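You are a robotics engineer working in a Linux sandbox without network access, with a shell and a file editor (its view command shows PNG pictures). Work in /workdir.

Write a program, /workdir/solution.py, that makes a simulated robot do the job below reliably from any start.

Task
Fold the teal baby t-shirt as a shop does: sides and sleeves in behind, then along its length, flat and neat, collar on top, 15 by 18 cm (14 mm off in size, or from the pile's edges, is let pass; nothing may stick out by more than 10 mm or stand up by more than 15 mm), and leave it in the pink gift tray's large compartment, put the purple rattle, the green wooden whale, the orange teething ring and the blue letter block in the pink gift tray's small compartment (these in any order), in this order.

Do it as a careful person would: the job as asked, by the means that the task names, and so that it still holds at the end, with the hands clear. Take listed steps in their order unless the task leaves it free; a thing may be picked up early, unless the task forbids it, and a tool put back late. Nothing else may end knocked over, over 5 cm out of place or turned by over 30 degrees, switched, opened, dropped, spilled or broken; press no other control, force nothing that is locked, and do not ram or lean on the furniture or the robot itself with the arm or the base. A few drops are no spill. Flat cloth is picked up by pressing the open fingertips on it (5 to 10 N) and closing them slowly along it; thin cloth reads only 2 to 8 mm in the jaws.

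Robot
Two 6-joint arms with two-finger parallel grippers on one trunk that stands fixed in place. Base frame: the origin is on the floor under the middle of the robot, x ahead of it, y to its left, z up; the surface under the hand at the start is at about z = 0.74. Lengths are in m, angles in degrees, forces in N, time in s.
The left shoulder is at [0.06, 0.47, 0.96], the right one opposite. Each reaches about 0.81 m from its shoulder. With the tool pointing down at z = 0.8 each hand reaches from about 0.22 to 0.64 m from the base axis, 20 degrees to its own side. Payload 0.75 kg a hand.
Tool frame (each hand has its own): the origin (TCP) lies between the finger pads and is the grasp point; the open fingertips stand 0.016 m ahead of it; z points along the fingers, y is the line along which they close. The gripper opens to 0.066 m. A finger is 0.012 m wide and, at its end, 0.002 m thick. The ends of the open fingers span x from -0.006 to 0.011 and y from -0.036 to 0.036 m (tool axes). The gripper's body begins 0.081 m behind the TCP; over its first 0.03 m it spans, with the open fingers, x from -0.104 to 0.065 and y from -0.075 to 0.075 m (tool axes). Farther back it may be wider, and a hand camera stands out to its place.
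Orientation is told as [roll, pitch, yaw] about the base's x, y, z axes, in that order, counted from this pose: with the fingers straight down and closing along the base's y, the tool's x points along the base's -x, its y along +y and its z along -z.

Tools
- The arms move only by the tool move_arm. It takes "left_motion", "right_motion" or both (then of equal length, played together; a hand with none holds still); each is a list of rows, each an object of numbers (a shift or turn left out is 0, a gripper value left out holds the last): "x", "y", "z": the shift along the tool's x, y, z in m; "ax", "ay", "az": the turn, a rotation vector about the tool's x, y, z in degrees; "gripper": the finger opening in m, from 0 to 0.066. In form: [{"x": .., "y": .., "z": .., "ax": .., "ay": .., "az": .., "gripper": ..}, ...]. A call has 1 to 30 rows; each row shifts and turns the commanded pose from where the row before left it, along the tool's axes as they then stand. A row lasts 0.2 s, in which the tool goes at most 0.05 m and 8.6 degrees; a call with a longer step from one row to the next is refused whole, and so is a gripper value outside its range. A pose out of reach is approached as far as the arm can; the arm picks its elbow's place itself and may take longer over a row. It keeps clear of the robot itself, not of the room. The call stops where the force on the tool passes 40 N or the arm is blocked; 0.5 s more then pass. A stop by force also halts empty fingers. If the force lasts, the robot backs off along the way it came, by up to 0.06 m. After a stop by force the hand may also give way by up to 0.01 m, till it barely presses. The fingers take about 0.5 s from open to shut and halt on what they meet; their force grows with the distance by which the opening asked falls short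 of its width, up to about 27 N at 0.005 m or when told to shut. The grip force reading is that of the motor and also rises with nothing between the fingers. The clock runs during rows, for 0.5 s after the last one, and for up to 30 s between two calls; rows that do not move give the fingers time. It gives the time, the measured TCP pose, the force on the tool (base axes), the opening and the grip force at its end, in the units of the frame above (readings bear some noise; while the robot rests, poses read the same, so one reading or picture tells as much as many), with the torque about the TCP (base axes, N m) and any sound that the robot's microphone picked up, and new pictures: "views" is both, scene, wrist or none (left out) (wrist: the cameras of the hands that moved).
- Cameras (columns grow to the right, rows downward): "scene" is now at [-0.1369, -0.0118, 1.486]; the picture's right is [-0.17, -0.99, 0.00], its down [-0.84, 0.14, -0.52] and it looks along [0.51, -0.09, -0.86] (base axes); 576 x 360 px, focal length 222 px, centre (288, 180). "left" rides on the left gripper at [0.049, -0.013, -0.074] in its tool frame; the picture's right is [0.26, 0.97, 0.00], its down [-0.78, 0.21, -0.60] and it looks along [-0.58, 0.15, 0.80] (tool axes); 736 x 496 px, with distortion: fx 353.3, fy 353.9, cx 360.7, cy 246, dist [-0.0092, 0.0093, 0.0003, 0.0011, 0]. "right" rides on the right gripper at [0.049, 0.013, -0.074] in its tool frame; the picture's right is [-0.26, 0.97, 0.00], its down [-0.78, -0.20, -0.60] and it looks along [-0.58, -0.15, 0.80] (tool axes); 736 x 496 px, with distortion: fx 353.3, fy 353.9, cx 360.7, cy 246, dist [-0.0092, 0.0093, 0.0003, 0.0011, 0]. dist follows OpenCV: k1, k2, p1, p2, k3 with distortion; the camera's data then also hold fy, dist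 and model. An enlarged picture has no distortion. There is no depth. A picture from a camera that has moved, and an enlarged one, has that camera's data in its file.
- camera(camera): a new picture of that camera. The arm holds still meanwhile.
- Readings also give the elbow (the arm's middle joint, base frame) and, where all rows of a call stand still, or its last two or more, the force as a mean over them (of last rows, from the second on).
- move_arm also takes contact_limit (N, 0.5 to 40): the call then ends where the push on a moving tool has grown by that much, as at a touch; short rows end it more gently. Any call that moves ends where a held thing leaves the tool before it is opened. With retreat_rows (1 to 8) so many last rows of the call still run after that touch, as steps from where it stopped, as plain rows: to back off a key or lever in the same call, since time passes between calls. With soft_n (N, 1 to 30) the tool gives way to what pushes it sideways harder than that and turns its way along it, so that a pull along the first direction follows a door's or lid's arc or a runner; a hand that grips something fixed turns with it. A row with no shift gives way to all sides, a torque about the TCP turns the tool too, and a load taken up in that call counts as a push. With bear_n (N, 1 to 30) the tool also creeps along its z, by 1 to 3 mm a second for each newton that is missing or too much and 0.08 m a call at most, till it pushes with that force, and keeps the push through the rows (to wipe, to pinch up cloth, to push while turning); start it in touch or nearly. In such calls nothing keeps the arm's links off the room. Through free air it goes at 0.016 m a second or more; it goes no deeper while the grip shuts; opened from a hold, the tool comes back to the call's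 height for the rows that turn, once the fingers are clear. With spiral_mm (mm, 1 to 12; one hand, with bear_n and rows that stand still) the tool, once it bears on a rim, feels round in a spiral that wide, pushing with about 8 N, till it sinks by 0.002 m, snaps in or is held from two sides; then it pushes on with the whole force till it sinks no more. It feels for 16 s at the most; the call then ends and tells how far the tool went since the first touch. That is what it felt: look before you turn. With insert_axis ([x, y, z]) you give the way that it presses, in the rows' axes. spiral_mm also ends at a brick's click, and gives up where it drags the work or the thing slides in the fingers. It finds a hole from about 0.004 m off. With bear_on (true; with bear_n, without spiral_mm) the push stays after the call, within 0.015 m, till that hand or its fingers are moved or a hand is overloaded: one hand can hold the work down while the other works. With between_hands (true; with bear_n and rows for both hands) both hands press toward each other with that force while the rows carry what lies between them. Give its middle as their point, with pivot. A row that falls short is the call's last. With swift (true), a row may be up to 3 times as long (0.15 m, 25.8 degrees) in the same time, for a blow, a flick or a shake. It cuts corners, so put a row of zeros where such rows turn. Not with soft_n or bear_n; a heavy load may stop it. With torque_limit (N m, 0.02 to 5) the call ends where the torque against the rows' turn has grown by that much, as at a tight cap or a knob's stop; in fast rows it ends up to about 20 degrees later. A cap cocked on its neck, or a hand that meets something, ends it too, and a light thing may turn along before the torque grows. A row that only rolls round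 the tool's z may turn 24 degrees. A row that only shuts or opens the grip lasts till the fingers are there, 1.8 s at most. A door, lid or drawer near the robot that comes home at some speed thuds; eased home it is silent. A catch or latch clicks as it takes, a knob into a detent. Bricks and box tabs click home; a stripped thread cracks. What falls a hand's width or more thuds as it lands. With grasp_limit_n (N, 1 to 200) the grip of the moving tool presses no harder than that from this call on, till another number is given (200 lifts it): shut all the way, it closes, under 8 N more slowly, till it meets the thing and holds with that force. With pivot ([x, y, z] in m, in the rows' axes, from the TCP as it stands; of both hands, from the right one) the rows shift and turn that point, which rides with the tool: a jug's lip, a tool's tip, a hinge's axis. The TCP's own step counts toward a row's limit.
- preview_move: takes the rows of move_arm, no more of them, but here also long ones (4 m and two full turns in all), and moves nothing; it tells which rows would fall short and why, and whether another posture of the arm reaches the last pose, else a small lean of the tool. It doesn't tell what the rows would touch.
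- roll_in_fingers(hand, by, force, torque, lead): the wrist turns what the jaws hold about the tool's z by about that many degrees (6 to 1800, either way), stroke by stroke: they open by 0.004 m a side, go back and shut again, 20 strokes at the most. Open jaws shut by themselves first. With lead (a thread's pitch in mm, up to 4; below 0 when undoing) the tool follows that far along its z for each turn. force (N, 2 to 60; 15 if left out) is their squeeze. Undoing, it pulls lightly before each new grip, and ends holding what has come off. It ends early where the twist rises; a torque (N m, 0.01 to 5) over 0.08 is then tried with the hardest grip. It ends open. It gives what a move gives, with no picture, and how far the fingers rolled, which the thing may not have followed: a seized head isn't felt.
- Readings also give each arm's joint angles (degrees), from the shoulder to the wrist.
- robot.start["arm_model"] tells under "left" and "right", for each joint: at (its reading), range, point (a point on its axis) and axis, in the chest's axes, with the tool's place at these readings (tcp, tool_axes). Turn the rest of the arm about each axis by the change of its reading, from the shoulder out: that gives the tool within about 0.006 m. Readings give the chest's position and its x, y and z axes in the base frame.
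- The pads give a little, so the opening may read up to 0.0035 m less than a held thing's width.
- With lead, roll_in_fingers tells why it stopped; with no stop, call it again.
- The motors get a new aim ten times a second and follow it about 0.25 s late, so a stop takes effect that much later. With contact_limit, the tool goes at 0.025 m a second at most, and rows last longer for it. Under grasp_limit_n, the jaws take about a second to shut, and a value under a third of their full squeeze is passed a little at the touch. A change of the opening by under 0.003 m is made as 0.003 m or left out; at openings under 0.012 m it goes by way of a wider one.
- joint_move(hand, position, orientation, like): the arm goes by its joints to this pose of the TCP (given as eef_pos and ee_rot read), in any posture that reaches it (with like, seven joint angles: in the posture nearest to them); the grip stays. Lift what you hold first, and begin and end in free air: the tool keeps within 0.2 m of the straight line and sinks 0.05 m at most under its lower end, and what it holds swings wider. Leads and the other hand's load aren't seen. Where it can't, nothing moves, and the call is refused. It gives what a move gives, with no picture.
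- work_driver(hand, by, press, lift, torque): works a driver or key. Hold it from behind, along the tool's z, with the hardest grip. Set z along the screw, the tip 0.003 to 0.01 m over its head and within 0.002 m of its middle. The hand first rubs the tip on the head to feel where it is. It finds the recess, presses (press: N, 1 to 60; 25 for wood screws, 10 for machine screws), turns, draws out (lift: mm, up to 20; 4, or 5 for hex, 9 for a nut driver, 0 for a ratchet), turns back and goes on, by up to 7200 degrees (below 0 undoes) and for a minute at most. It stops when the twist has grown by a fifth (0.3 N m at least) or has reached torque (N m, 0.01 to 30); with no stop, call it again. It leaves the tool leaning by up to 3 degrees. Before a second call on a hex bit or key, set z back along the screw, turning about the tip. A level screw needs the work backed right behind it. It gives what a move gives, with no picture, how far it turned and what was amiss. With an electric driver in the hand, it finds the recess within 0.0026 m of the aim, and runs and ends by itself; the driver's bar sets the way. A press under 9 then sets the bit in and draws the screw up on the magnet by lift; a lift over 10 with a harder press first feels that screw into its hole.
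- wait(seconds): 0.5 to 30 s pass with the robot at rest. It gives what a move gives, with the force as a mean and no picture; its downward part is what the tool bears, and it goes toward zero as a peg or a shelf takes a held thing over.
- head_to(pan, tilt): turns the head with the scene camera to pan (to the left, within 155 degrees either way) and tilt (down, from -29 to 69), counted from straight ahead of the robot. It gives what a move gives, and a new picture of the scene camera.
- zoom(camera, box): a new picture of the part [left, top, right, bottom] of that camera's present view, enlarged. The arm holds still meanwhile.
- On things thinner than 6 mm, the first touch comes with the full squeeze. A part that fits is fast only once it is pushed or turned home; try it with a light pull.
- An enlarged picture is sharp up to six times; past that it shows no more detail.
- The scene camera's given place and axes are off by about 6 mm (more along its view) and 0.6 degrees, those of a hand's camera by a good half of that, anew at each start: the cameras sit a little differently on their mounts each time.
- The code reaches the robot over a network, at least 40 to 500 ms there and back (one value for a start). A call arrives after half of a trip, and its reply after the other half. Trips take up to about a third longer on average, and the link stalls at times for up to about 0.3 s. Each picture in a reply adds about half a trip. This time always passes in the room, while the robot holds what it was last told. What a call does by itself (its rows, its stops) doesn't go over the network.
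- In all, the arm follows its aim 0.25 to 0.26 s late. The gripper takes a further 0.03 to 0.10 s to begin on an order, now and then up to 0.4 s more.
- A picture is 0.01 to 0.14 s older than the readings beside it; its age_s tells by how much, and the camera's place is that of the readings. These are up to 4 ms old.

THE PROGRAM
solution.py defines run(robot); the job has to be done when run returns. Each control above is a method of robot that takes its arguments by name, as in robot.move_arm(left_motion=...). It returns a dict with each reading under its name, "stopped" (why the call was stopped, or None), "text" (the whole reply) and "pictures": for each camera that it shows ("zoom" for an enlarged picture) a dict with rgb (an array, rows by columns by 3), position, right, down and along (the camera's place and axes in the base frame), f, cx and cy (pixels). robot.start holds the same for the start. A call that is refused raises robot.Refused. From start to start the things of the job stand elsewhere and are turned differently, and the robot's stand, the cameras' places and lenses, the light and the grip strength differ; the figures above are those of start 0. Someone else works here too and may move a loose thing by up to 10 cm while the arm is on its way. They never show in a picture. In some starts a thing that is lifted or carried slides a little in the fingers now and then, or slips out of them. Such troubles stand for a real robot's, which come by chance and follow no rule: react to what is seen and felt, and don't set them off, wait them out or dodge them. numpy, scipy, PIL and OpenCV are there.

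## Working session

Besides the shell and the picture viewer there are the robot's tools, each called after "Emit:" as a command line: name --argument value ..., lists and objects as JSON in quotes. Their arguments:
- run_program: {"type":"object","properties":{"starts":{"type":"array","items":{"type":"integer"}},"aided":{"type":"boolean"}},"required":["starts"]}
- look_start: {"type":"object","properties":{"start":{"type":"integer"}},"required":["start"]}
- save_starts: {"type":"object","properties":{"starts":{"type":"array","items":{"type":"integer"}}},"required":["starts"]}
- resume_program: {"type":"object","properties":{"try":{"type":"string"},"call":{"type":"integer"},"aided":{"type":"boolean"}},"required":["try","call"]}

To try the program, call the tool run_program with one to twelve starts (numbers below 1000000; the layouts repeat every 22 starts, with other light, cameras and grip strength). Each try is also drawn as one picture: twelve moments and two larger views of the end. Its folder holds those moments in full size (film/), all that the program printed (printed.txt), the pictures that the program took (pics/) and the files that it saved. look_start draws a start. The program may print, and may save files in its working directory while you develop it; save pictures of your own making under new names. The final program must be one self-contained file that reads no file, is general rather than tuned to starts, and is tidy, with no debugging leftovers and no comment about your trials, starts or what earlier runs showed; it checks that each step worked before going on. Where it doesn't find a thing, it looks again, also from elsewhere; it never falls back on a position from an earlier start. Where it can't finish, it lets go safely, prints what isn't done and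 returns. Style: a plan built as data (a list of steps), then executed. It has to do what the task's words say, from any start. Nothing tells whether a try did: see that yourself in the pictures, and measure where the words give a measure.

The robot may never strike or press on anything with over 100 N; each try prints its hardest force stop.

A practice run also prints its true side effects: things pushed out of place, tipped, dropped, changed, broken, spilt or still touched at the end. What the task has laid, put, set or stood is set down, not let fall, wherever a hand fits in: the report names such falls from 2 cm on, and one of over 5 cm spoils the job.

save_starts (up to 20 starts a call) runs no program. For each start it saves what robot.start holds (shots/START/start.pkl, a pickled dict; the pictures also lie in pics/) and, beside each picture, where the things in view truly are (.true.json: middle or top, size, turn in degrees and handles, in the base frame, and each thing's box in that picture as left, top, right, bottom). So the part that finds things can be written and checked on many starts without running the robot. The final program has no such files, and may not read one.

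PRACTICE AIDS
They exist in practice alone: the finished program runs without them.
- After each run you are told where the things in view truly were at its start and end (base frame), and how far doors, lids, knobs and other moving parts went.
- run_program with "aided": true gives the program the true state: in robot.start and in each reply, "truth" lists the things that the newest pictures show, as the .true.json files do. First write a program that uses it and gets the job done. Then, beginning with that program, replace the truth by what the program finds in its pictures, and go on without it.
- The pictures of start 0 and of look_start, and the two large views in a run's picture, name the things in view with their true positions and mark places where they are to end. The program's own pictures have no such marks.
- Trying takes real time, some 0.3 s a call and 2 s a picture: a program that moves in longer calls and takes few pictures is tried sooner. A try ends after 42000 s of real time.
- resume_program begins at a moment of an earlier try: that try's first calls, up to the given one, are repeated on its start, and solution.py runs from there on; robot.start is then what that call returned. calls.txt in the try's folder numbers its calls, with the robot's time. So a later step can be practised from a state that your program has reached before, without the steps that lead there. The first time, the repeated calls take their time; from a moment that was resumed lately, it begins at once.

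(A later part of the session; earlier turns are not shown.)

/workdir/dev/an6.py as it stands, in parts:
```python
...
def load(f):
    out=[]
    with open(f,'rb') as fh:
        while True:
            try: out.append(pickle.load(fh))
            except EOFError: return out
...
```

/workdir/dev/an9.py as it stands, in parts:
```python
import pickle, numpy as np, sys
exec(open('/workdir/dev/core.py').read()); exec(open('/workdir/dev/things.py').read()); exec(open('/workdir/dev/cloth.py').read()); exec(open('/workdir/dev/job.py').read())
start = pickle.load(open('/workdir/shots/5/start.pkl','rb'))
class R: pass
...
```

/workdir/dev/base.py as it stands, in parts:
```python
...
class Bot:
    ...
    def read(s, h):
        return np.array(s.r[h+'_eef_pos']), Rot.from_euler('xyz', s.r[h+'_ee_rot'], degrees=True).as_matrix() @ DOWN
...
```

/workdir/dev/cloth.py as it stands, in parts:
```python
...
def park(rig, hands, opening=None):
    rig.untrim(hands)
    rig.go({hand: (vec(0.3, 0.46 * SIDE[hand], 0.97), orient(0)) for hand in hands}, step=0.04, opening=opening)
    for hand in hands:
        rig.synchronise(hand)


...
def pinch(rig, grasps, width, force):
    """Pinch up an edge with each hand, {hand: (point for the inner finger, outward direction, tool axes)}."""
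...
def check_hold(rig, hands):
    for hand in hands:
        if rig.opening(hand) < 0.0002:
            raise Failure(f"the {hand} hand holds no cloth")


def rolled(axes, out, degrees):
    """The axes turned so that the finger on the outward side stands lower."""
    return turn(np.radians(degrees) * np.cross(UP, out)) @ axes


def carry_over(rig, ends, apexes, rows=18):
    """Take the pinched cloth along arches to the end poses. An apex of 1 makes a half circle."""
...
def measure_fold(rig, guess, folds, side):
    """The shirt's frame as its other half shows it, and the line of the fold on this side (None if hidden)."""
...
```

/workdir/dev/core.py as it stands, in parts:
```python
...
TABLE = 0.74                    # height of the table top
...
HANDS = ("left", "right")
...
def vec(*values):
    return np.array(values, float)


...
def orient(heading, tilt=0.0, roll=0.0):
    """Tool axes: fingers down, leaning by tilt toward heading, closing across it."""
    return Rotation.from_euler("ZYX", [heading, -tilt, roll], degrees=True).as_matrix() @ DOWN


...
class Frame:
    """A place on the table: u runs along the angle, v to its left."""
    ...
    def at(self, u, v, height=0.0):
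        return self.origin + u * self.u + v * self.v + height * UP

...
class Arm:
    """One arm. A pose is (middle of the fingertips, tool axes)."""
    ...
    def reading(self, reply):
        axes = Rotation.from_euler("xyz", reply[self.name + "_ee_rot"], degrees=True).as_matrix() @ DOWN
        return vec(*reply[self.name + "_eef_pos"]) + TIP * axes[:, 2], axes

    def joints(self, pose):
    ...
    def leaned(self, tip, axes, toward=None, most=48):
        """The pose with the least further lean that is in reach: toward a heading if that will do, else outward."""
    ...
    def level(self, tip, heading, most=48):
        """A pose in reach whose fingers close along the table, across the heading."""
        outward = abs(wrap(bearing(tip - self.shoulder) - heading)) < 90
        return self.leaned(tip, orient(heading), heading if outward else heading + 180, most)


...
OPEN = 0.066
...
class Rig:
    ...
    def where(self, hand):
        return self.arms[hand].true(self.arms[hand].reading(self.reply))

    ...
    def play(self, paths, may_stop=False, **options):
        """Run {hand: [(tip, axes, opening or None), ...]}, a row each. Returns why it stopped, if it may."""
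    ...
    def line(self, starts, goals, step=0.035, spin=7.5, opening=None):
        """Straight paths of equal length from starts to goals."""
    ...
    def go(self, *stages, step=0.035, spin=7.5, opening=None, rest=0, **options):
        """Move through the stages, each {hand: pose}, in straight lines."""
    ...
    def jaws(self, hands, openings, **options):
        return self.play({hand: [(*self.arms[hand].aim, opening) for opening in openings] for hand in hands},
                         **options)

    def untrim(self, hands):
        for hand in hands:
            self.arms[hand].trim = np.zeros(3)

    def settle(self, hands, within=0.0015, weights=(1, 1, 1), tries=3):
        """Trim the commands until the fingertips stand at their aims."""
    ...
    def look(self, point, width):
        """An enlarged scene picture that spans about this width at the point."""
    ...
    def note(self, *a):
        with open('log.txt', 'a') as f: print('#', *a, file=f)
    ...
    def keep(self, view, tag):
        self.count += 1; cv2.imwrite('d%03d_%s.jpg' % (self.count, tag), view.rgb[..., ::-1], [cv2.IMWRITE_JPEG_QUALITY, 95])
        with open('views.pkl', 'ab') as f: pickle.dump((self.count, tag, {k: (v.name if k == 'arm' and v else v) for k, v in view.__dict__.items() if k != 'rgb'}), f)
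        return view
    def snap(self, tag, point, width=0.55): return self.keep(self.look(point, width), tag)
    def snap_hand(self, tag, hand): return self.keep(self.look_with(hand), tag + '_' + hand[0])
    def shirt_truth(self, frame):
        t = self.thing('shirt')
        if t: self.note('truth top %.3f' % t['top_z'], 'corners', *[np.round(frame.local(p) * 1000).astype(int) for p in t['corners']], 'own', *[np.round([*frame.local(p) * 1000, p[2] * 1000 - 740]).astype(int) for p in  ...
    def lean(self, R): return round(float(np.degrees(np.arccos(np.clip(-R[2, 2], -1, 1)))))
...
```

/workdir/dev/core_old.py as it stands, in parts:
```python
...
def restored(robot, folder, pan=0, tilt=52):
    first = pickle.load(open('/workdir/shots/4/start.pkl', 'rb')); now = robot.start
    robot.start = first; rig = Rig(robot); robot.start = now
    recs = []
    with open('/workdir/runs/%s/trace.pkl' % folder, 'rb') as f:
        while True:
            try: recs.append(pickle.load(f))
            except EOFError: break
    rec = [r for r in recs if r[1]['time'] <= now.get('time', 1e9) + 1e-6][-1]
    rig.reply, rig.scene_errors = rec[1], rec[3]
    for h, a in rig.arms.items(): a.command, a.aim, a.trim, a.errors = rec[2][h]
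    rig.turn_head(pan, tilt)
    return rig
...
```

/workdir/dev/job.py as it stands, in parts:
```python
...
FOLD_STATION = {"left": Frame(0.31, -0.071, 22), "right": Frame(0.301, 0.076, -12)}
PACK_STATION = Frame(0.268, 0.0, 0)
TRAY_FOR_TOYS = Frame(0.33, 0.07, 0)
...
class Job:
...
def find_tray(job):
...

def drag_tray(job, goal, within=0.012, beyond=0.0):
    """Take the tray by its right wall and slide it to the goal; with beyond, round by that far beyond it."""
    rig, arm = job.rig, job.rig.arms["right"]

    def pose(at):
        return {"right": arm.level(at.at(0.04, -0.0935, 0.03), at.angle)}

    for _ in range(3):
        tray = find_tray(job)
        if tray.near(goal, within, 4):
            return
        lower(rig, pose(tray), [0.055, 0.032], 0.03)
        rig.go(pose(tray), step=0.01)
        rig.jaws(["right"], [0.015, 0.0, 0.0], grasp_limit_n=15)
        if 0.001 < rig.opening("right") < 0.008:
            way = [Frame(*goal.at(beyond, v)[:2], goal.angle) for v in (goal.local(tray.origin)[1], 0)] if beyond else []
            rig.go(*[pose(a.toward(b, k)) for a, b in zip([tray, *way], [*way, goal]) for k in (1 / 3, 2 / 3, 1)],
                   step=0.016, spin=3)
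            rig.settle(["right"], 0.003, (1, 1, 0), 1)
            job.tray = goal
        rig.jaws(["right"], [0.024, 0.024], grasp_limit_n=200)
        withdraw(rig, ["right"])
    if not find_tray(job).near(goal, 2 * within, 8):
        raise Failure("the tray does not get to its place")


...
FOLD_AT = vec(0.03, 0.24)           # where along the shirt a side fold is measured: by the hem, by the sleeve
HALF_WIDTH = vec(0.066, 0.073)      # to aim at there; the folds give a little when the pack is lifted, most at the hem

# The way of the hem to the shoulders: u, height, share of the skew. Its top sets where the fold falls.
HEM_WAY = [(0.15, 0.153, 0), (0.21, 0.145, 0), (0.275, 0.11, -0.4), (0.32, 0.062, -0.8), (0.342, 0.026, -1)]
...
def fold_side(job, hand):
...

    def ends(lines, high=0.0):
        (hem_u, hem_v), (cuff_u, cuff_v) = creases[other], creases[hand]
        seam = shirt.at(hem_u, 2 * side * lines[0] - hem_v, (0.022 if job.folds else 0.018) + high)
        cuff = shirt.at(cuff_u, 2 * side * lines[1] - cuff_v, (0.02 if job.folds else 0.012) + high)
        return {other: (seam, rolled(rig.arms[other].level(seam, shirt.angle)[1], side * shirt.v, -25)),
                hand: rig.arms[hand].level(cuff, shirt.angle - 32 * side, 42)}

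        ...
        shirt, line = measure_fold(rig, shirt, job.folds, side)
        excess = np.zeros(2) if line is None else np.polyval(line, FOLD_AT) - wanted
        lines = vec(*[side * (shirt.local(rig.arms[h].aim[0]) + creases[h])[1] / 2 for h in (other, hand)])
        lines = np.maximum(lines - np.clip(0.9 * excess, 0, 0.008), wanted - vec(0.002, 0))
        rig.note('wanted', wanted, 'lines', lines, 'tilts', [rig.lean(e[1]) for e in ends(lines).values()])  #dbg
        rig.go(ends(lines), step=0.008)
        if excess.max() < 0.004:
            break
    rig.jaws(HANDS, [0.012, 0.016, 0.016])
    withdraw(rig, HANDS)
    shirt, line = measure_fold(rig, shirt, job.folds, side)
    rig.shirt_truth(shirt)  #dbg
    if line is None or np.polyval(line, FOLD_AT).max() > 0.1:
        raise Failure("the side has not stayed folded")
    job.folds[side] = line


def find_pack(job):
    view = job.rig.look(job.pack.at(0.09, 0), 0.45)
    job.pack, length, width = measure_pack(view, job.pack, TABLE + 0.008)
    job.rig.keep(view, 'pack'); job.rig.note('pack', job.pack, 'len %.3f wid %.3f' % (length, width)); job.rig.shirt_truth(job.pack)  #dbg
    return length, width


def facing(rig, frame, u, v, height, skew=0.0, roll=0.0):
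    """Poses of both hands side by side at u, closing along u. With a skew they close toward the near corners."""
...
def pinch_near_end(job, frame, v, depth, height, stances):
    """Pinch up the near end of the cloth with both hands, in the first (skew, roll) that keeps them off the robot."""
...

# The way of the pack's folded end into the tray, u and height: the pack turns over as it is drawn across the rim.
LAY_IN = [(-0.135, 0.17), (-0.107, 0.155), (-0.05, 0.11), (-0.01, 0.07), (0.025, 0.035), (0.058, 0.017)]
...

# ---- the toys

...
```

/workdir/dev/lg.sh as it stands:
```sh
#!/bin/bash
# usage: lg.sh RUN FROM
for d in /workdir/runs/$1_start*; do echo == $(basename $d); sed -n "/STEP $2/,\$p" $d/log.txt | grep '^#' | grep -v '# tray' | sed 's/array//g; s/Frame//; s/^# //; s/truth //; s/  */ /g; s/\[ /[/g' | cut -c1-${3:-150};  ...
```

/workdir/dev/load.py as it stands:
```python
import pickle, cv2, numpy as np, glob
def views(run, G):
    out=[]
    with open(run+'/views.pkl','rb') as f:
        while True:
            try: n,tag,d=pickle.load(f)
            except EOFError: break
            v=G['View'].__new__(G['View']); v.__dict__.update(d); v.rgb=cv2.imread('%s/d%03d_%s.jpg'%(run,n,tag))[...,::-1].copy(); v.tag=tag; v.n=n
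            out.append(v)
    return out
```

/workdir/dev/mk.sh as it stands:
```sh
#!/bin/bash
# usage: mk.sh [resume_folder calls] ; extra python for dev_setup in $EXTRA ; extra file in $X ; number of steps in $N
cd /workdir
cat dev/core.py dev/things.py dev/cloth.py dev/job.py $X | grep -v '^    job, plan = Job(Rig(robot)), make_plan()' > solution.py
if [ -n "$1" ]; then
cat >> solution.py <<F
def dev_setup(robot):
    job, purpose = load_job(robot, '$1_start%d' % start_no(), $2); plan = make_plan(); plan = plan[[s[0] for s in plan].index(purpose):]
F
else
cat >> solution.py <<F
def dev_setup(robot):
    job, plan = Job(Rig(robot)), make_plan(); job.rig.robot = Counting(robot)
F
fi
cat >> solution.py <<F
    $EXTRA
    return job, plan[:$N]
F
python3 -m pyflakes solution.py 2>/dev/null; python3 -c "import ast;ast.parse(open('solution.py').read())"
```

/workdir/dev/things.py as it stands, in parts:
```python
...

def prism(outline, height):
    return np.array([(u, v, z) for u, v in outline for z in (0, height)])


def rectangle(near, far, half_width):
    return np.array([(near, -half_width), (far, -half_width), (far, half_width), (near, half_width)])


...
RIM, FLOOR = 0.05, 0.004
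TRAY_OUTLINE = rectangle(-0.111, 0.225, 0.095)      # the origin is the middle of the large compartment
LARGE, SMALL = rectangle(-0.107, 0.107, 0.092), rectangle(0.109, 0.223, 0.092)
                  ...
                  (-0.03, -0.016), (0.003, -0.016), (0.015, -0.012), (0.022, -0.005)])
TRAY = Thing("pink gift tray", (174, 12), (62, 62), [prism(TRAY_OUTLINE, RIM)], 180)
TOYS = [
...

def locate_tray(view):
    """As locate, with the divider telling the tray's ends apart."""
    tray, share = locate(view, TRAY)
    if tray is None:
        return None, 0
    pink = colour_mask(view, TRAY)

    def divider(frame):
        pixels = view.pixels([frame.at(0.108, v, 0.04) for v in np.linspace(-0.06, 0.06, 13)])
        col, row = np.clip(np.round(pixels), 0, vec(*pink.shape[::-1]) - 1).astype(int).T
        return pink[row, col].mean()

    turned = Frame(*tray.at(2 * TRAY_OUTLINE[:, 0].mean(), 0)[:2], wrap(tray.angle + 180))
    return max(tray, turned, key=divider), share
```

View /workdir/tmp/a.png

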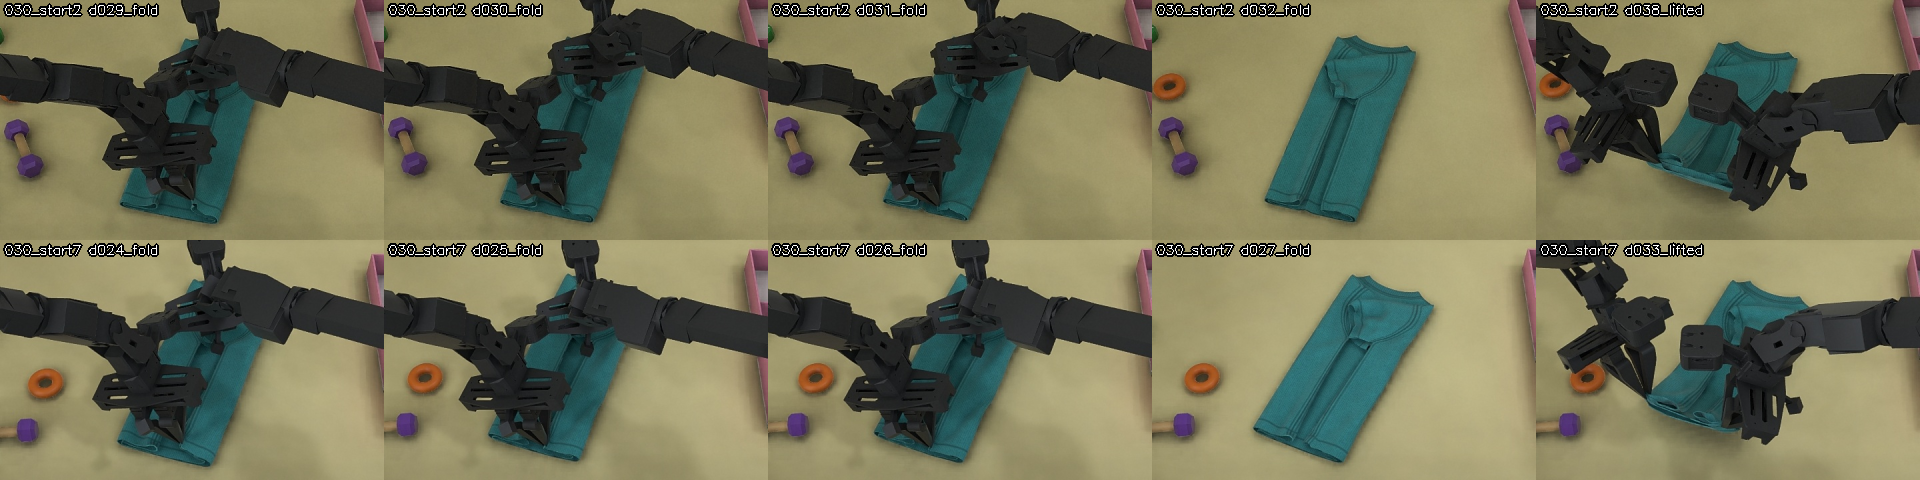

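```bash
cd /workdir && cat > dev/an10.py <<'E'
import pickle, numpy as np, sys, glob
import matplotlib; matplotlib.use('Agg'); import matplotlib.pyplot as plt
exec(open('/workdir/dev/core.py').read())
start = pickle.load(open('/workdir/shots/5/start.pkl','rb'))
runs=sys.argv[1:]
fig,ax=plt.subplots(len(runs)*2,6,figsize=(19,4.2*len(runs)))
for r,run in enumerate(runs):
    T=[]
    with open('/workdir/runs/%s/trace.pkl'%run,'rb') as f:
        try:
            while True: T.append(pickle.load(f))
        except EOFError: pass
    for k,h in enumerate(HANDS):
        arm=Arm(h,start); prev=None; D=[]
        for name,rep,st,_ in T:
            c=arm.joints(st[h][0]); m=arm.joints(arm.reading(rep))
            if prev is not None and np.abs(c-prev[0]).max()>1e-4 and name not in('press','pinch','slide','drag_tray') and not rep['stopped']:
                D.append((*np.degrees(c-prev[1]),*np.degrees(m-c),np.hypot(*(st[h][0][0]-arm.shoulder)[:2])))
            prev=c,m
        D=np.array(D)
        for j in range(6):
            a=ax[2*r+k,j]; a.scatter(np.clip(D[:,j],-12,12),D[:,6+j],c=D[:,12],s=12,cmap='jet',vmin=0.2,vmax=0.7); a.grid(); a.set_ylim(-4,4); a.set_title('%s %s j%d'%(run,h[0],j),fontsize=9)
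plt.tight_layout(); plt.savefig('/workdir/tmp/a.png',dpi=90)
E
python3 dev/an10.py 030_start7 030_start2; grep -h '^# tray' runs/02[89]*/log.txt runs/030*/log.txt | sed "s/{'name.*'top': //; s/'size.*yaw//" | cut -c1-90
```

```text
# tray Frame(0.4484, -0.3113, 3.8) 0.99 [0.441, -0.309, 0.744], ': -86.0}
# tray Frame(0.4483, -0.3113, 3.8) 0.99 [0.441, -0.309, 0.744], ': -86.0}
# tray Frame(0.4464, -0.3446, 0.6) 0.99 [0.439, -0.342, 0.744], ': -89.0}
# tray Frame(0.4466, -0.3446, 0.5) 0.99 [0.439, -0.342, 0.744], ': -89.0}
# tray Frame(0.5328, 0.0029, 1.1) 0.99 [0.523, 0.005, 0.744], ': -89.0}
# tray Frame(0.3150, -0.3178, 1.9) 0.7 [0.311, -0.317, 0.744], ': -88.0}
# tray Frame(0.3150, -0.3177, 1.9) 0.74 [0.311, -0.317, 0.744], ': -88.0}
# tray Frame(0.3601, -0.3450, 0.2) 0.99 [0.353, -0.344, 0.744], ': -90.0}
# tray Frame(0.3602, -0.3450, 0.2) 0.99 [0.353, -0.344, 0.744], ': -90.0}
# tray Frame(0.5390, 0.0145, 0.3) 0.99 [0.535, 0.013, 0.744], ': -90.0}
# tray Frame(0.4467, -0.3446, 0.5) 0.99 [0.439, -0.342, 0.744], ': -89.0}
# tray Frame(0.5619, 0.0028, 1.3) 0.99 [0.551, 0.005, 0.744], ': -88.0}
# tray Frame(0.5216, -0.3798, 19.5) 0.94 [0.517, -0.375, 0.744], ': -70.0}
# tray Frame(0.5215, -0.3799, 19.6) 0.99 [0.517, -0.375, 0.744], ': -70.0}
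# tray Frame(0.4953, -0.3492, 2.5) 1.0 [0.49, -0.345, 0.744], ': -87.0}
# tray Frame(0.4953, -0.3493, 2.5) 1.0 [0.49, -0.345, 0.744], ': -87.0}
# tray Frame(0.5493, 0.0116, 2.4) 0.99 [0.543, 0.014, 0.744], ': -87.0}
# tray Frame(0.5463, 0.0137, 2.7) 1.0 [0.541, 0.016, 0.744], ': -87.0}
# tray Frame(0.4326, -0.3230, -10.4) 0.99 [0.426, -0.319, 0.744], ': -100.0}
# tray Frame(0.4326, -0.3229, -10.4) 1.0 [0.426, -0.319, 0.744], ': -100.0}
# tray Frame(0.4355, -0.3466, -1.8) 0.99 [0.429, -0.343, 0.744], ': -92.0}
# tray Frame(0.4354, -0.3465, -1.8) 1.0 [0.429, -0.343, 0.744], ': -92.0}
# tray Frame(0.5499, 0.0175, 0.7) 0.98 [0.541, 0.018, 0.744], ': -89.0}
# tray Frame(0.5874, 0.0195, 0.2) 1.0 [0.578, 0.02, 0.744], ': -90.0}Traceback (most recent call last):
  File "/workdir/dev/an10.py", line 2, in <module>
    import matplotlib; matplotlib.use('Agg'); import matplotlib.pyplot as plt
    ^^^^^^^^^^^^^^^^^
ModuleNotFoundError: No module named 'matplotlib'
```

View /workdir/tmp/a.png

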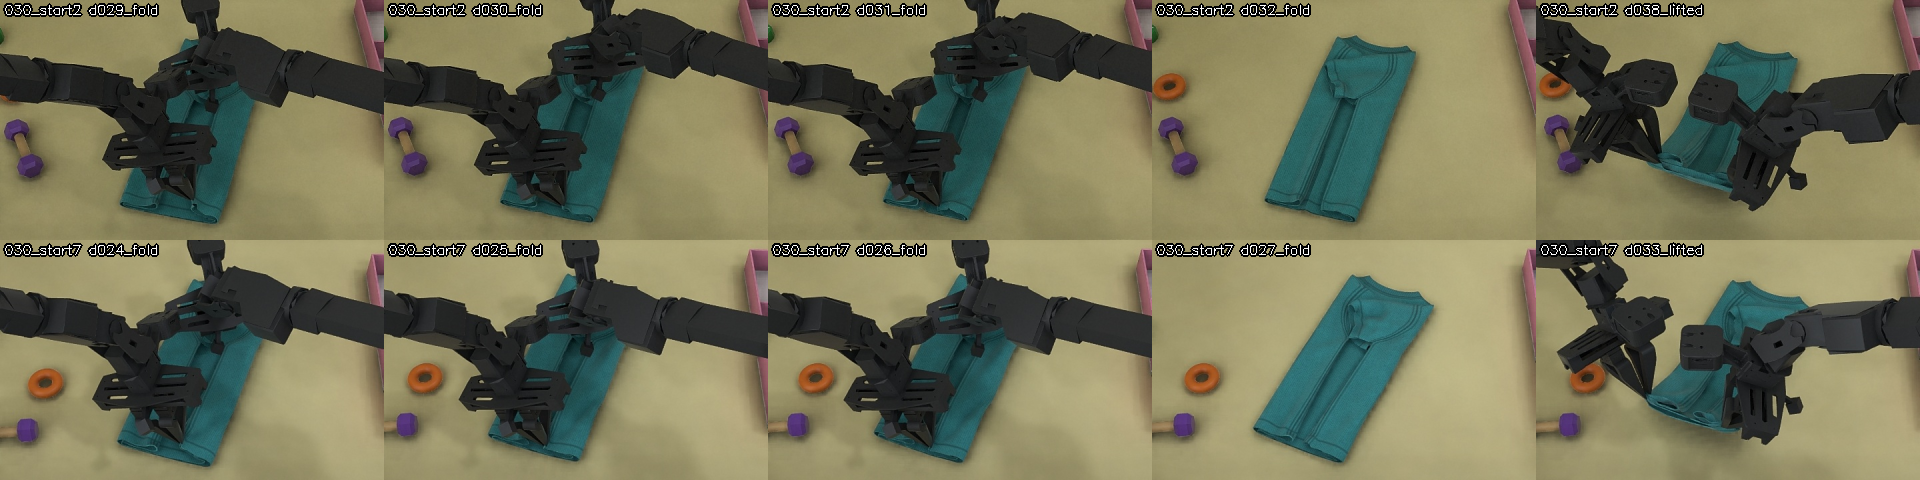

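```bash
cd /workdir && cat > dev/an10.py <<'E'
import pickle, numpy as np, sys, glob, cv2
exec(open('/workdir/dev/core.py').read())
start = pickle.load(open('/workdir/shots/5/start.pkl','rb'))
rows=[]
for r,run in enumerate(sys.argv[1:]):
    T=[]
    with open('/workdir/runs/%s/trace.pkl'%run,'rb') as f:
        try:
            while True: T.append(pickle.load(f))
        except EOFError: pass
    for k,h in enumerate(HANDS):
        arm=Arm(h,start); prev=None; D=[]
        for name,rep,st,_ in T:
            c=arm.joints(st[h][0]); m=arm.joints(arm.reading(rep))
            if prev is not None and np.abs(c-prev[0]).max()>1e-4 and name not in('press','pinch','slide','drag_tray') and not rep['stopped']:
                D.append((*np.degrees(c-prev[1]),*np.degrees(m-c),np.hypot(*(st[h][0][0]-arm.shoulder)[:2])))
            prev=c,m
        D=np.array(D); row=[]
        for j in range(6):
            im=np.full((240,300,3),255,np.uint8)
            for g in range(-3,4): cv2.line(im,(0,120-30*g),(300,120-30*g),(0,0,0) if g==0 else (210,210,210))
            cv2.line(im,(150,0),(150,240),(0,0,0)); cv2.line(im,(299,0),(299,240),(0,0,255))
            for d in D:
                col=cv2.applyColorMap(np.uint8([[np.clip((d[12]-0.2)/0.5*255,0,255)]]),cv2.COLORMAP_JET)[0,0].tolist()
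                cv2.circle(im,(int(150+12*np.clip(d[j],-12,12)),int(120-30*d[6+j])),3,col,-1)
            cv2.putText(im,'%s %s j%d'%(run,h[0],j),(4,14),0,0.45,(0,0,0)); row.append(im)
        rows.append(np.hstack(row))
cv2.imwrite('/workdir/tmp/a.png',np.vstack(rows))
E
python3 dev/an10.py 030_start7 030_start2
```

```text
(no output)
```

View /workdir/tmp/a.png

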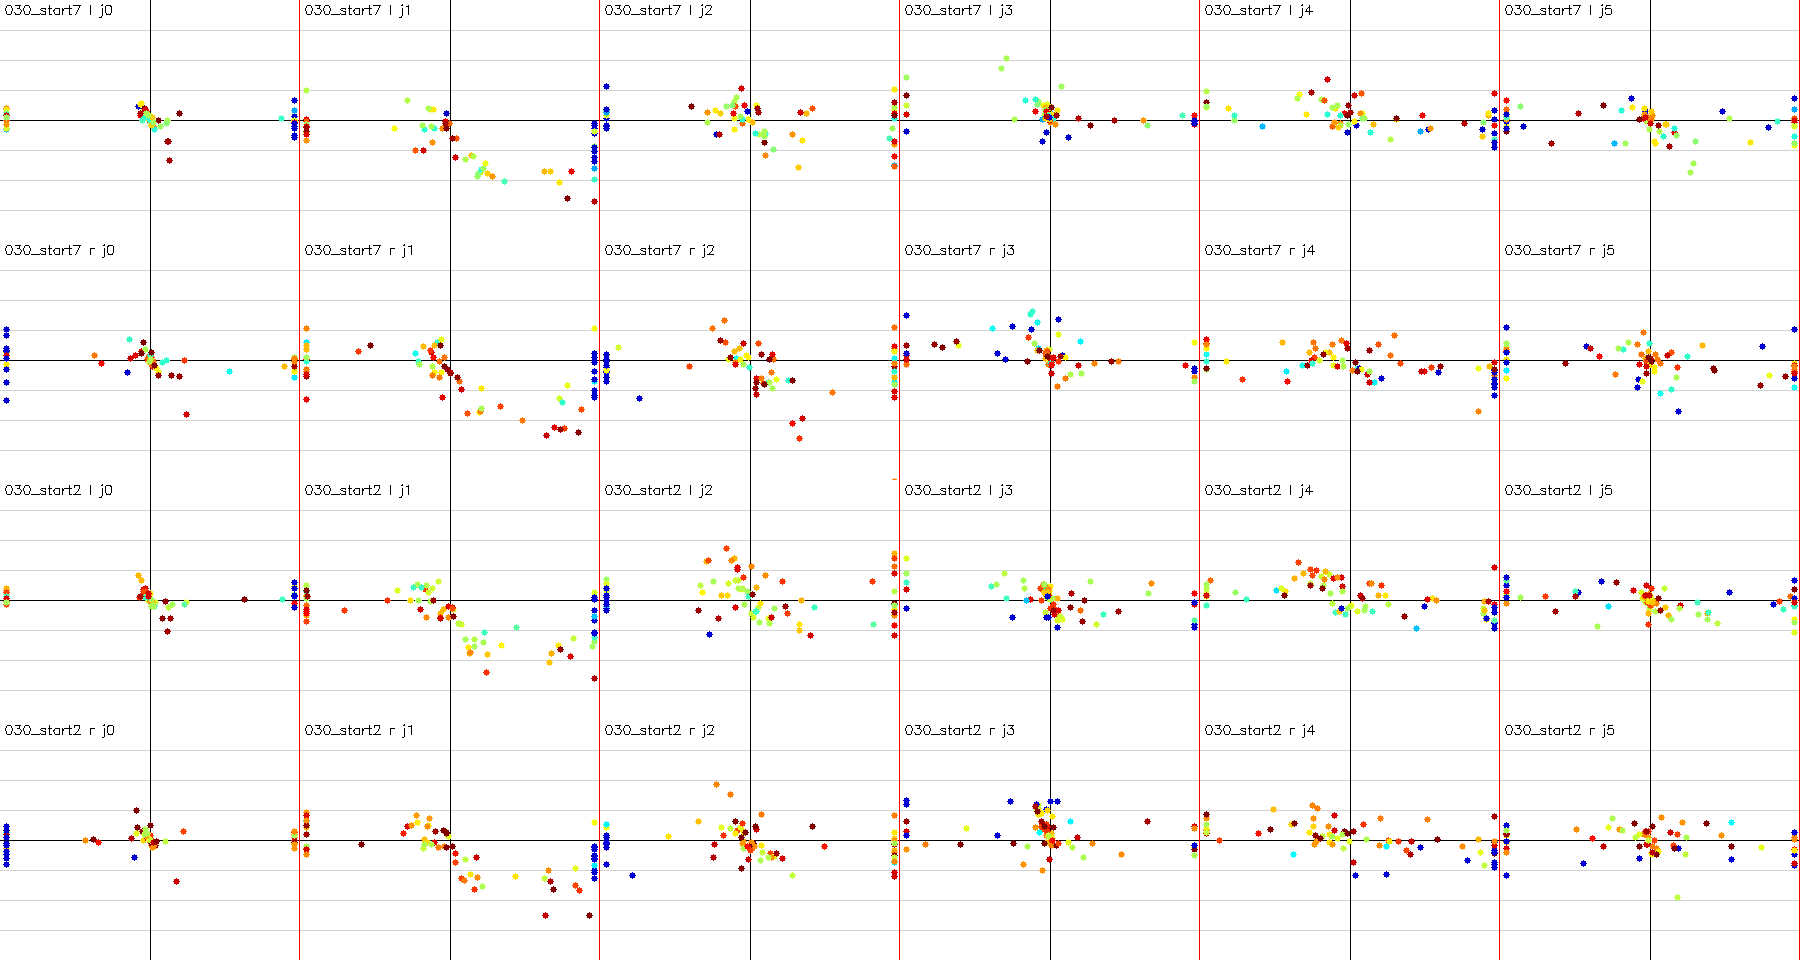

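```bash
cd /workdir && cat > dev/an11.py <<'E'
import sys, re, numpy as np
sys.path.insert(0,'/workdir/dev')
from load import views
G={}; exec(open('/workdir/dev/core.py').read()+open('/workdir/dev/things.py').read(),G)
data=[]
for run in ('028_start27','028_start34','030_start2','030_start7'):
    vs=[v for v in views('/workdir/runs/'+run,G) if v.tag=='tray']
    tr=[eval(l[l.index('{'):]) for l in open('/workdir/runs/%s/log.txt'%run) if l.startswith('# tray')]
    data+=list(zip(vs,tr))[2::2]
for z0,z1,near,far,w in ((0,0.05,-0.111,0.225,0.095),(0.004,0.05,-0.11,0.226,0.095),(0.004,0.052,-0.11,0.226,0.095),(0.004,0.054,-0.11,0.226,0.095),(0.006,0.054,-0.11,0.226,0.095)):
    G['TRAY'].shapes=[np.array([(u,v,z) for u,v in G['rectangle'](near,far,w) for z in (z0,z1)])]
    E=[]
    for v,t in data:
        f,s=G['locate_tray'](v); E.append((*(f.origin-t['top'])[:2]*1000,s))
    E=np.array(E); print(z0,z1,np.round(E[:,0]),np.round(E[:,1]),E.mean(0).round(2))
E
python3 dev/an11.py; dev/lg.sh 028 'fold the left' | grep -E '==|^fold|^wanted|^shirt' | cut -c1-110; grep -h '^# shirt' runs/028*/log.txt runs/030*/log.txt -m1
```

```text
0 0.05 [ 7. 10.  7.  4.  5.  6.  6.  9.] [-3. -2. -1.  2. -4. -2. -4. -1.] [ 6.82 -1.9   0.99]
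0.004 0.05 [5. 7. 7. 0. 4. 3. 4. 8.] [-2. -2. -0.  2. -4. -3. -3. -1.] [ 4.58 -1.56  0.99]
0.004 0.052 [ 6.  8.  6. -0.  2.  4.  3.  5.] [-1. -2.  0.  2. -3. -2. -2. -1.] [ 4.26 -1.26  0.99]
0.004 0.054 [ 3.  5.  6. -1.  1.  2.  3.  5.] [-1. -2.  1.  2. -2. -3. -2. -1.] [ 3.04 -0.97  0.99]
0.006 0.054 [ 5.  6.  3. -2. -0.  1.  2.  5.] [-0. -2.  1.  2. -2. -3. -1. -1.] [ 2.47 -0.79  0.99]
== 028_start27
shirt (0.2674, 0.0926, -5.6) 1.0
shirt (0.3074, -0.0708, 21.6) 1.0
fold 1 (0.2999, -0.0651, 23.4) 1.0 570 (([0.067 , 0.0704]), ([0.02, 0.27]))
wanted [0.066 0.073] lines [0.07276061 0.08128065] tilts [25, 26]
fold 1 (0.2988, -0.0659, 23.6) 1.0 461 (([0.0689, 0.0704]), ([0.02, 0.31]))
shirt (0.2993, -0.0655, 23.6) 1.0
shirt (0.2991, 0.0810, -13.0) 1.0
fold 1 (0.2999, 0.0823, -13.4) 0.94 473 (([0.0666, 0.0713]), ([0.02, 0.31]))
fold -1 (0.2937, 0.0752, -12.8) 1.0 371 (([0.0745, 0.0808]), ([0.02, 0.24]))
wanted [0.06537946 0.07469794] lines [0.06533583 0.08246823] tilts [25, 38]
fold -1 (0.2926, 0.0802, -14.9) 1.0 350 (([0.0686, 0.0709]), ([0.02, 0.22]))
wanted [0.06537946 0.07469794] lines [0.06431417 0.08023891] tilts [25, 40]
fold -1 (0.2920, 0.0848, -15.5) 1.0 747 (([0.0703, 0.074 ]), ([0.02, 0.31]))
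shirt (0.2922, 0.0847, -15.6) 1.0
== 028_start34
shirt (0.1975, 0.0377, -4.0) 1.0
shirt (0.3044, -0.0710, 21.8) 0.99
fold 1 (0.2942, -0.0570, 22.2) 1.0 561 (([0.064, 0.071]), ([0.02, 0.28]))
wanted [0.066 0.073] lines [0.06949414 0.07965873] tilts [25, 24]
fold 1 (0.2911, -0.0607, 23.6) 1.0 457 (([0.0658, 0.0701]), ([0.02, 0.31]))
shirt (0.2914, -0.0605, 23.6) 1.0
shirt (0.3019, 0.0803, -13.5) 0.99
fold 1 (0.3031, 0.0821, -13.8) 0.94 470 (([0.0627, 0.0686]), ([0.02, 0.31]))
fold -1 (0.2972, 0.0746, -13.4) 1.0 369 (([0.076 , 0.0835]), ([0.02, 0.23]))
wanted [0.069 0.076] lines [0.0704042 0.08165273] tilts [25, 39]
fold -1 (0.2949, 0.0770, -13.9) 0.97 361 (([0.0705, 0.0731]), ([0.02, 0.21]))
wanted [0.069 0.076] lines [0.06988458 0.08147127] tilts [25, 39]
fold -1 (0.2943, 0.0822, -15.4) 0.95 749 (([0.0728, 0.0784]), ([0.02, 0.31]))
shirt (0.2940, 0.0821, -15.3) 0.99
# shirt Frame(0.2580, 0.0883, -5.4) 1.0
# shirt Frame(0.2033, 0.0350, -4.3) 1.0
# shirt Frame(0.2901, 0.0116, -0.2) 1.0
# shirt Frame(0.2612, 0.0301, -4.8) 1.0
```

```bash
cd /workdir && python3 - <<'E'
s=open('dev/things.py').read()
s=s.replace('''def prism(outline, height):
    return np.array([(u, v, z) for u, v in outline for z in (0, height)])''','''def prism(outline, top, bottom=0.0):
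    return np.array([(u, v, z) for u, v in outline for z in (bottom, top)])''')
s=s.replace("TRAY_OUTLINE = rectangle(-0.111, 0.225, 0.095) ","TRAY_OUTLINE = rectangle(-0.11, 0.226, 0.095)  ")
s=s.replace("[prism(TRAY_OUTLINE, RIM)]","[prism(TRAY_OUTLINE, RIM + FLOOR, FLOOR)]")
open('dev/things.py','w').write(s)

s=open('dev/job.py').read()
s=s.replace("PACK_STATION = Frame(0.268, 0.0, 0)","PACK_STATION = Frame(0.264, 0.0, -2)")
a=s.index("    def ends(lines, high=0.0):"); b=s.index("    rig.jaws(HANDS, [0.012, 0.016, 0.016])")
s=s[:a]+'''    def ends(high, short=(0, 0)):
        (hem_u, hem_v), (cuff_u, cuff_v) = creases[other], creases[hand]
        across, high = 2 * wanted + BEND + short, high + (0.006 if job.folds else 0)
        seam = shirt.at(hem_u, side * across[0] - hem_v, 0.018 + high)
        cuff = shirt.at(cuff_u, side * across[1] - cuff_v, 0.013 + high)
        return {other: (seam, rolled(rig.arms[other].level(seam, shirt.angle)[1], side * shirt.v, -25)),
                hand: rig.arms[hand].level(cuff, shirt.angle - 32 * side, 42)}

    pinch(rig, grasps, depth + 0.007, 6)
    carry_over(rig, ends(0.016, (0.024, 0.018)), {other: 0.87, hand: 0.8})
    for _ in range(3):
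        shirt, line = measure_fold(rig, shirt, job.folds, side)
        misses = {h: (pose[0] - rig.where(h)[0]) * (1, 1, 0) for h, pose in ends(0).items()}
        rig.note('wanted', wanted, 'miss', [np.round([m @ shirt.u * 1000, m @ shirt.v * side * 1000]) for m in misses.values()], 'z', [round(rig.where(h)[0][2] - TABLE, 3) for h in misses], 'tilts', [rig.lean(e[1]) for e in ends(0).values()])  #dbg
        if max(map(np.linalg.norm, misses.values())) < 0.005:
            break
        rig.go(ends(0.016), step=0.008)
        rig.settle(HANDS, 0.003, (1, 1, 0), 1)
    rig.go(ends(0), step=0.008)
'''+s[b:]
s=s.replace('''# The way of the hem''','''BEND = vec(0.004, 0.021)            # cloth that the fold's bend takes up there

# The way of the hem''',1).replace("most at the hem\n\nBEND","most at the hem\nBEND")
a=s.index("# The way of the pack's folded end"); b=s.index("# ---- the toys")
s=s[:a]+'''# The way of the pack's folded end over the rim and down into the tray: u, height, skew.
OVER_RIM = [(-0.13, 0.115, 0), (-0.06, 0.115, -8), (-0.015, 0.1, -16), (0.022, 0.072, -24)]
DOWN_IN = [(0.048, 0.04, -28), (0.07, 0.02, -28)]


def lay_in(job):
    """Roll the pack over the tray's near wall by its folded end, so that it lies in the tray with the collar on top."""
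    rig = job.rig
    length, _ = find_pack(job)
    drag_tray(job, Frame(*job.pack.at(length + 0.112, 0)[:2], job.pack.angle), 0.008, 0.025)
    find_pack(job)
    pack, tray = job.pack, job.tray
    skew = pinch_near_end(job, pack, 0, 0.024, 0.008, [(0, 5), (0, 2), (0, -1), (8, 0), (16, 0)])
    rig.go(facing(rig, pack, 0.02, 0, 0.05, skew), facing(rig, pack, 0.07, 0, 0.11),
           *[facing(rig, tray, u, 0, height, skew) for u, height, skew in OVER_RIM], step=0.012)
    check_hold(rig, HANDS)
    view = rig.look(tray.at(0.02, 0), 0.6)
    seen, share = locate_tray(view)
    rig.keep(view, 'rim'); rig.note('rim', tray, seen, share); rig.shirt_truth(tray)  #dbg
    rig.go(*[facing(rig, tray, u, 0, height, skew) for u, height, skew in DOWN_IN], step=0.012)
    rig.settle(HANDS, 0.003, (1, 1, 0), 1)
    rig.snap('in', tray.at(0, 0), 0.4); rig.shirt_truth(tray)  #dbg
    u, height, skew = DOWN_IN[-1]
    rig.play({hand: [(*facing(rig, tray, u + 0.15 * opening, 0, height + 0.2 * opening, skew)[hand], opening)
                     for opening in (0.014, 0.024, 0.032, 0.032)] for hand in HANDS})
    rig.untrim(HANDS)
    rig.go(facing(rig, tray, u + 0.005, 0, 0.08, skew), facing(rig, tray, u - 0.01, 0, 0.13, skew), step=0.012)
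    park(rig, HANDS)
#dbg{
    tray = find_tray(job)
    rig.snap('done', tray.at(0, 0), 0.35); rig.shirt_truth(tray)
    for u, v in ((-0.13, -0.04), (-0.13, 0.01), (-0.08, 0.0)):
        rig.go({'right': rig.arms['right'].leaned(tray.at(u, v, 0.15), orient(tray.angle, -5))}, step=0.04, rest=1, opening=OPEN); rig.snap_hand('top', 'right')
    park(rig, ['right'])
    with open('frames.pkl', 'ab') as f: pickle.dump(('top', *tray.origin[:2], tray.angle), f)
#dbg}


'''+s[b:]
open('dev/job.py','w').write(s)
E
echo "ATTEMPTS = 2" > dev/x0.py; sed -i '1i\\' dev/x0.py; X=dev/x0.py N=7 EXTRA='pass' dev/mk.sh; grep -n "BEND" -B3 -A3 dev/job.py | head -20
```

```text
114-
115-FOLD_AT = vec(0.03, 0.24)           # where along the shirt a side fold is measured: by the hem, by the sleeve
116-HALF_WIDTH = vec(0.066, 0.073)      # to aim at there; the folds give a little when the pack is lifted, most at the hem
117:BEND = vec(0.004, 0.021)            # cloth that the fold's bend takes up there
118-
119-# The way of the hem to the shoulders: u, height, share of the skew. Its top sets where the fold falls.
120-HEM_WAY = [(0.15, 0.153, 0), (0.21, 0.145, 0), (0.275, 0.11, -0.4), (0.32, 0.062, -0.8), (0.342, 0.026, -1)]
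--
152-
153-    def ends(high, short=(0, 0)):
154-        (hem_u, hem_v), (cuff_u, cuff_v) = creases[other], creases[hand]
155:        across, high = 2 * wanted + BEND + short, high + (0.006 if job.folds else 0)
156-        seam = shirt.at(hem_u, side * across[0] - hem_v, 0.018 + high)
157-        cuff = shirt.at(cuff_u, side * across[1] - cuff_v, 0.013 + high)
158-        return {other: (seam, rolled(rig.arms[other].level(seam, shirt.angle)[1], side * shirt.v, -25)),
```

Emit:
run_program --starts '[7,12,3,16]' --aided true

```text
start 7: the program ran to its end; ended at 305 s after 203 calls; force stops 0; side effects: none; picture: runs/031_start7/film.png
truly, at the start (base frame, m): pink gift tray's large compartment top [0.426, -0.319, 0.744], turned -100.0 degrees; teal baby t-shirt middle [0.432, 0.022, 0.742], its own corners (two of the hem, then the upper outer ends) [[0.241, -0.1, 0.742], [0.259, 0.168, 0.745], [0.533, 0.224, 0.743], [0.505, -0.193, 0.743]], the middle of its top edge [0.592, 0.011, 0.742], 100% lying open; purple rattle middle [0.317, 0.301, 0.756], turned -83.0 degrees; pink gift tray's small compartment top [0.59, -0.349, 0.744], turned -100.0 degrees; green wooden whale middle [0.488, 0.393, 0.75], turned 81.0 degrees; orange teething ring middle [0.408, 0.258, 0.748], turned -81.0 degrees; blue letter block middle [0.399, 0.455, 0.758], turned -31.0 degrees
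truly, at the end (base frame, m): pink gift tray's large compartment top [0.544, 0.01, 0.744], turned -90.0 degrees; teal baby t-shirt middle [0.546, 0.011, 0.756], its own corners (two of the hem, then the upper outer ends) [[0.469, -0.008, 0.752], [0.471, 0.055, 0.751], [0.524, -0.043, 0.759], [0.529, 0.063, 0.753]], the middle of its top edge [0.454, 0.016, 0.749], 26% lying open; purple rattle middle [0.317, 0.301, 0.756], turned -83.0 degrees; pink gift tray's small compartment top [0.71, 0.01, 0.744], turned -90.0 degrees; green wooden whale middle [0.488, 0.393, 0.75], turned 81.0 degrees; orange teething ring middle [0.408, 0.258, 0.748], turned -81.0 degrees; blue letter block middle [0.399, 0.455, 0.758], turned -31.0 degrees; blue marble box middle [0.29, -0.755, 0.758], turned -85.0 degrees; green puzzle box middle [0.39, -0.755, 0.758], turned -93.0 degrees; orange jacks box middle [0.49, -0.765, 0.755], turned -83.0 degrees
Done.

start 12: the program ran to its end; ended at 424 s after 224 calls; force stops 0; side effects: none; picture: runs/031_start12/film.png
truly, at the start (base frame, m): pink gift tray's large compartment top [0.311, -0.317, 0.744], turned -88.0 degrees; teal baby t-shirt middle [0.383, 0.025, 0.742], its own corners (two of the hem, then the upper outer ends) [[0.19, -0.095, 0.742], [0.212, 0.173, 0.744], [0.487, 0.226, 0.743], [0.453, -0.191, 0.743]], the middle of its top edge [0.543, 0.012, 0.742], 100% lying open; purple rattle middle [0.208, 0.323, 0.756], turned 126.0 degrees; pink gift tray's small compartment top [0.477, -0.312, 0.744], turned -88.0 degrees; green wooden whale middle [0.553, 0.354, 0.75], turned 71.0 degrees; orange teething ring middle [0.371, 0.267, 0.748], turned 24.0 degrees; blue letter block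 middle [0.387, 0.432, 0.758], turned -52.0 degrees; pink gift tray middle [0.369, -0.315, 0.765], turned -88.0 degrees; green puzzle box middle [0.34, -0.755, 0.758], turned -93.0 degrees; orange jacks box middle [0.44, -0.765, 0.755], turned -83.0 degrees; blue marble box middle [0.24, -0.755, 0.758], turned -85.0 degrees
truly, at the end (base frame, m): pink gift tray's large compartment top [0.546, -0.015, 0.744], turned -94.0 degrees; teal baby t-shirt middle [0.557, -0.014, 0.758], its own corners (two of the hem, then the upper outer ends) [[0.489, -0.026, 0.749], [0.504, 0.044, 0.748], [0.527, -0.066, 0.759], [0.513, -0.007, 0.75]], the middle of its top edge [0.46, 0.003, 0.746], 26% lying open; purple rattle middle [0.208, 0.323, 0.756], turned 126.0 degrees; pink gift tray's small compartment top [0.712, -0.026, 0.744], turned -94.0 degrees; green wooden whale middle [0.553, 0.354, 0.75], turned 71.0 degrees; orange teething ring middle [0.371, 0.267, 0.748], turned 24.0 degrees; blue letter block middle [0.387, 0.432, 0.758], turned -52.0 degrees; green puzzle box middle [0.34, -0.755, 0.758], turned -93.0 degrees; blue marble box middle [0.24, -0.755, 0.758], turned -85.0 degrees; orange jacks box middle [0.44, -0.765, 0.755], turned -83.0 degrees
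Done.

start 3: the program ran to its end; ended at 279 s after 201 calls; force stops 0; side effects: none; picture: runs/031_start3/film.png
truly, at the start (base frame, m): pink gift tray's large compartment top [0.445, -0.353, 0.744], turned -101.0 degrees; teal baby t-shirt middle [0.45, 0.045, 0.742], its own corners (two of the hem, then the upper outer ends) [[0.263, -0.083, 0.742], [0.273, 0.186, 0.745], [0.545, 0.25, 0.743], [0.53, -0.168, 0.743]], the middle of its top edge [0.61, 0.039, 0.742], 100% lying open; purple rattle middle [0.383, 0.471, 0.756], turned 67.0 degrees; pink gift tray's small compartment top [0.608, -0.386, 0.744], turned -101.0 degrees; green wooden whale middle [0.536, 0.299, 0.75], turned -32.0 degrees; orange teething ring middle [0.386, 0.292, 0.748], turned -120.0 degrees; blue letter block middle [0.549, 0.408, 0.758], turned 83.0 degrees
truly, at the end (base frame, m): pink gift tray's large compartment top [0.551, 0.0, 0.744], turned -91.0 degrees; teal baby t-shirt middle [0.555, 0.001, 0.756], its own corners (two of the hem, then the upper outer ends) [[0.489, -0.029, 0.752], [0.478, 0.045, 0.749], [0.541, -0.046, 0.759], [0.527, 0.048, 0.753]], the middle of its top edge [0.461, 0.001, 0.746], 27% lying open; purple rattle middle [0.383, 0.471, 0.756], turned 67.0 degrees; pink gift tray's small compartment top [0.718, -0.002, 0.744], turned -91.0 degrees; green wooden whale middle [0.536, 0.299, 0.75], turned -32.0 degrees; orange teething ring middle [0.386, 0.292, 0.748], turned -120.0 degrees; blue letter block middle [0.549, 0.408, 0.758], turned 83.0 degrees; blue marble box middle [0.34, -0.755, 0.758], turned -85.0 degrees; green puzzle box middle [0.44, -0.755, 0.758], turned -93.0 degrees; orange jacks box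 middle [0.54, -0.765, 0.755], turned -83.0 degrees
Done.

start 16: the program ran to its end; ended at 330 s after 203 calls; force stops 0; side effects: none; picture: runs/031_start16/film.png
truly, at the start (base frame, m): pink gift tray's large compartment top [0.46, -0.307, 0.744], turned -83.0 degrees; teal baby t-shirt middle [0.457, 0.075, 0.742], its own corners (two of the hem, then the upper outer ends) [[0.274, -0.059, 0.742], [0.275, 0.21, 0.745], [0.545, 0.284, 0.743], [0.544, -0.134, 0.743]], the middle of its top edge [0.617, 0.074, 0.742], 100% lying open; purple rattle middle [0.286, 0.327, 0.756], turned 103.0 degrees; pink gift tray's small compartment top [0.626, -0.287, 0.744], turned -83.0 degrees; green wooden whale middle [0.585, 0.291, 0.75], turned -78.0 degrees; orange teething ring middle [0.406, 0.321, 0.748], turned 100.0 degrees; blue letter block middle [0.253, 0.442, 0.758], turned 146.0 degrees; pink gift tray middle [0.518, -0.3, 0.765], turned -83.0 degrees
truly, at the end (base frame, m): pink gift tray's large compartment top [0.535, 0.01, 0.744], turned -90.0 degrees; teal baby t-shirt middle [0.545, 0.01, 0.756], its own corners (two of the hem, then the upper outer ends) [[0.472, -0.012, 0.752], [0.458, 0.044, 0.752], [0.533, -0.029, 0.758], [0.525, 0.056, 0.753]], the middle of its top edge [0.456, 0.017, 0.75], 27% lying open; purple rattle middle [0.286, 0.327, 0.756], turned 103.0 degrees; pink gift tray's small compartment top [0.701, 0.01, 0.744], turned -90.0 degrees; green wooden whale middle [0.585, 0.291, 0.75], turned -78.0 degrees; orange teething ring middle [0.406, 0.321, 0.748], turned 100.0 degrees; blue letter block middle [0.253, 0.442, 0.758], turned 146.0 degrees; blue marble box middle [0.29, -0.705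, 0.758], turned -85.0 degrees; green puzzle box middle [0.39, -0.705, 0.758], turned -93.0 degrees; orange jacks box middle [0.49, -0.715, 0.755], turned -83.0 degrees; red domino box middle [0.295, -0.825, 0.757], turned -87.0 degrees; yellow crayon box middle [0.395, -0.825, 0.751], turned -94.0 degrees
Done.
```

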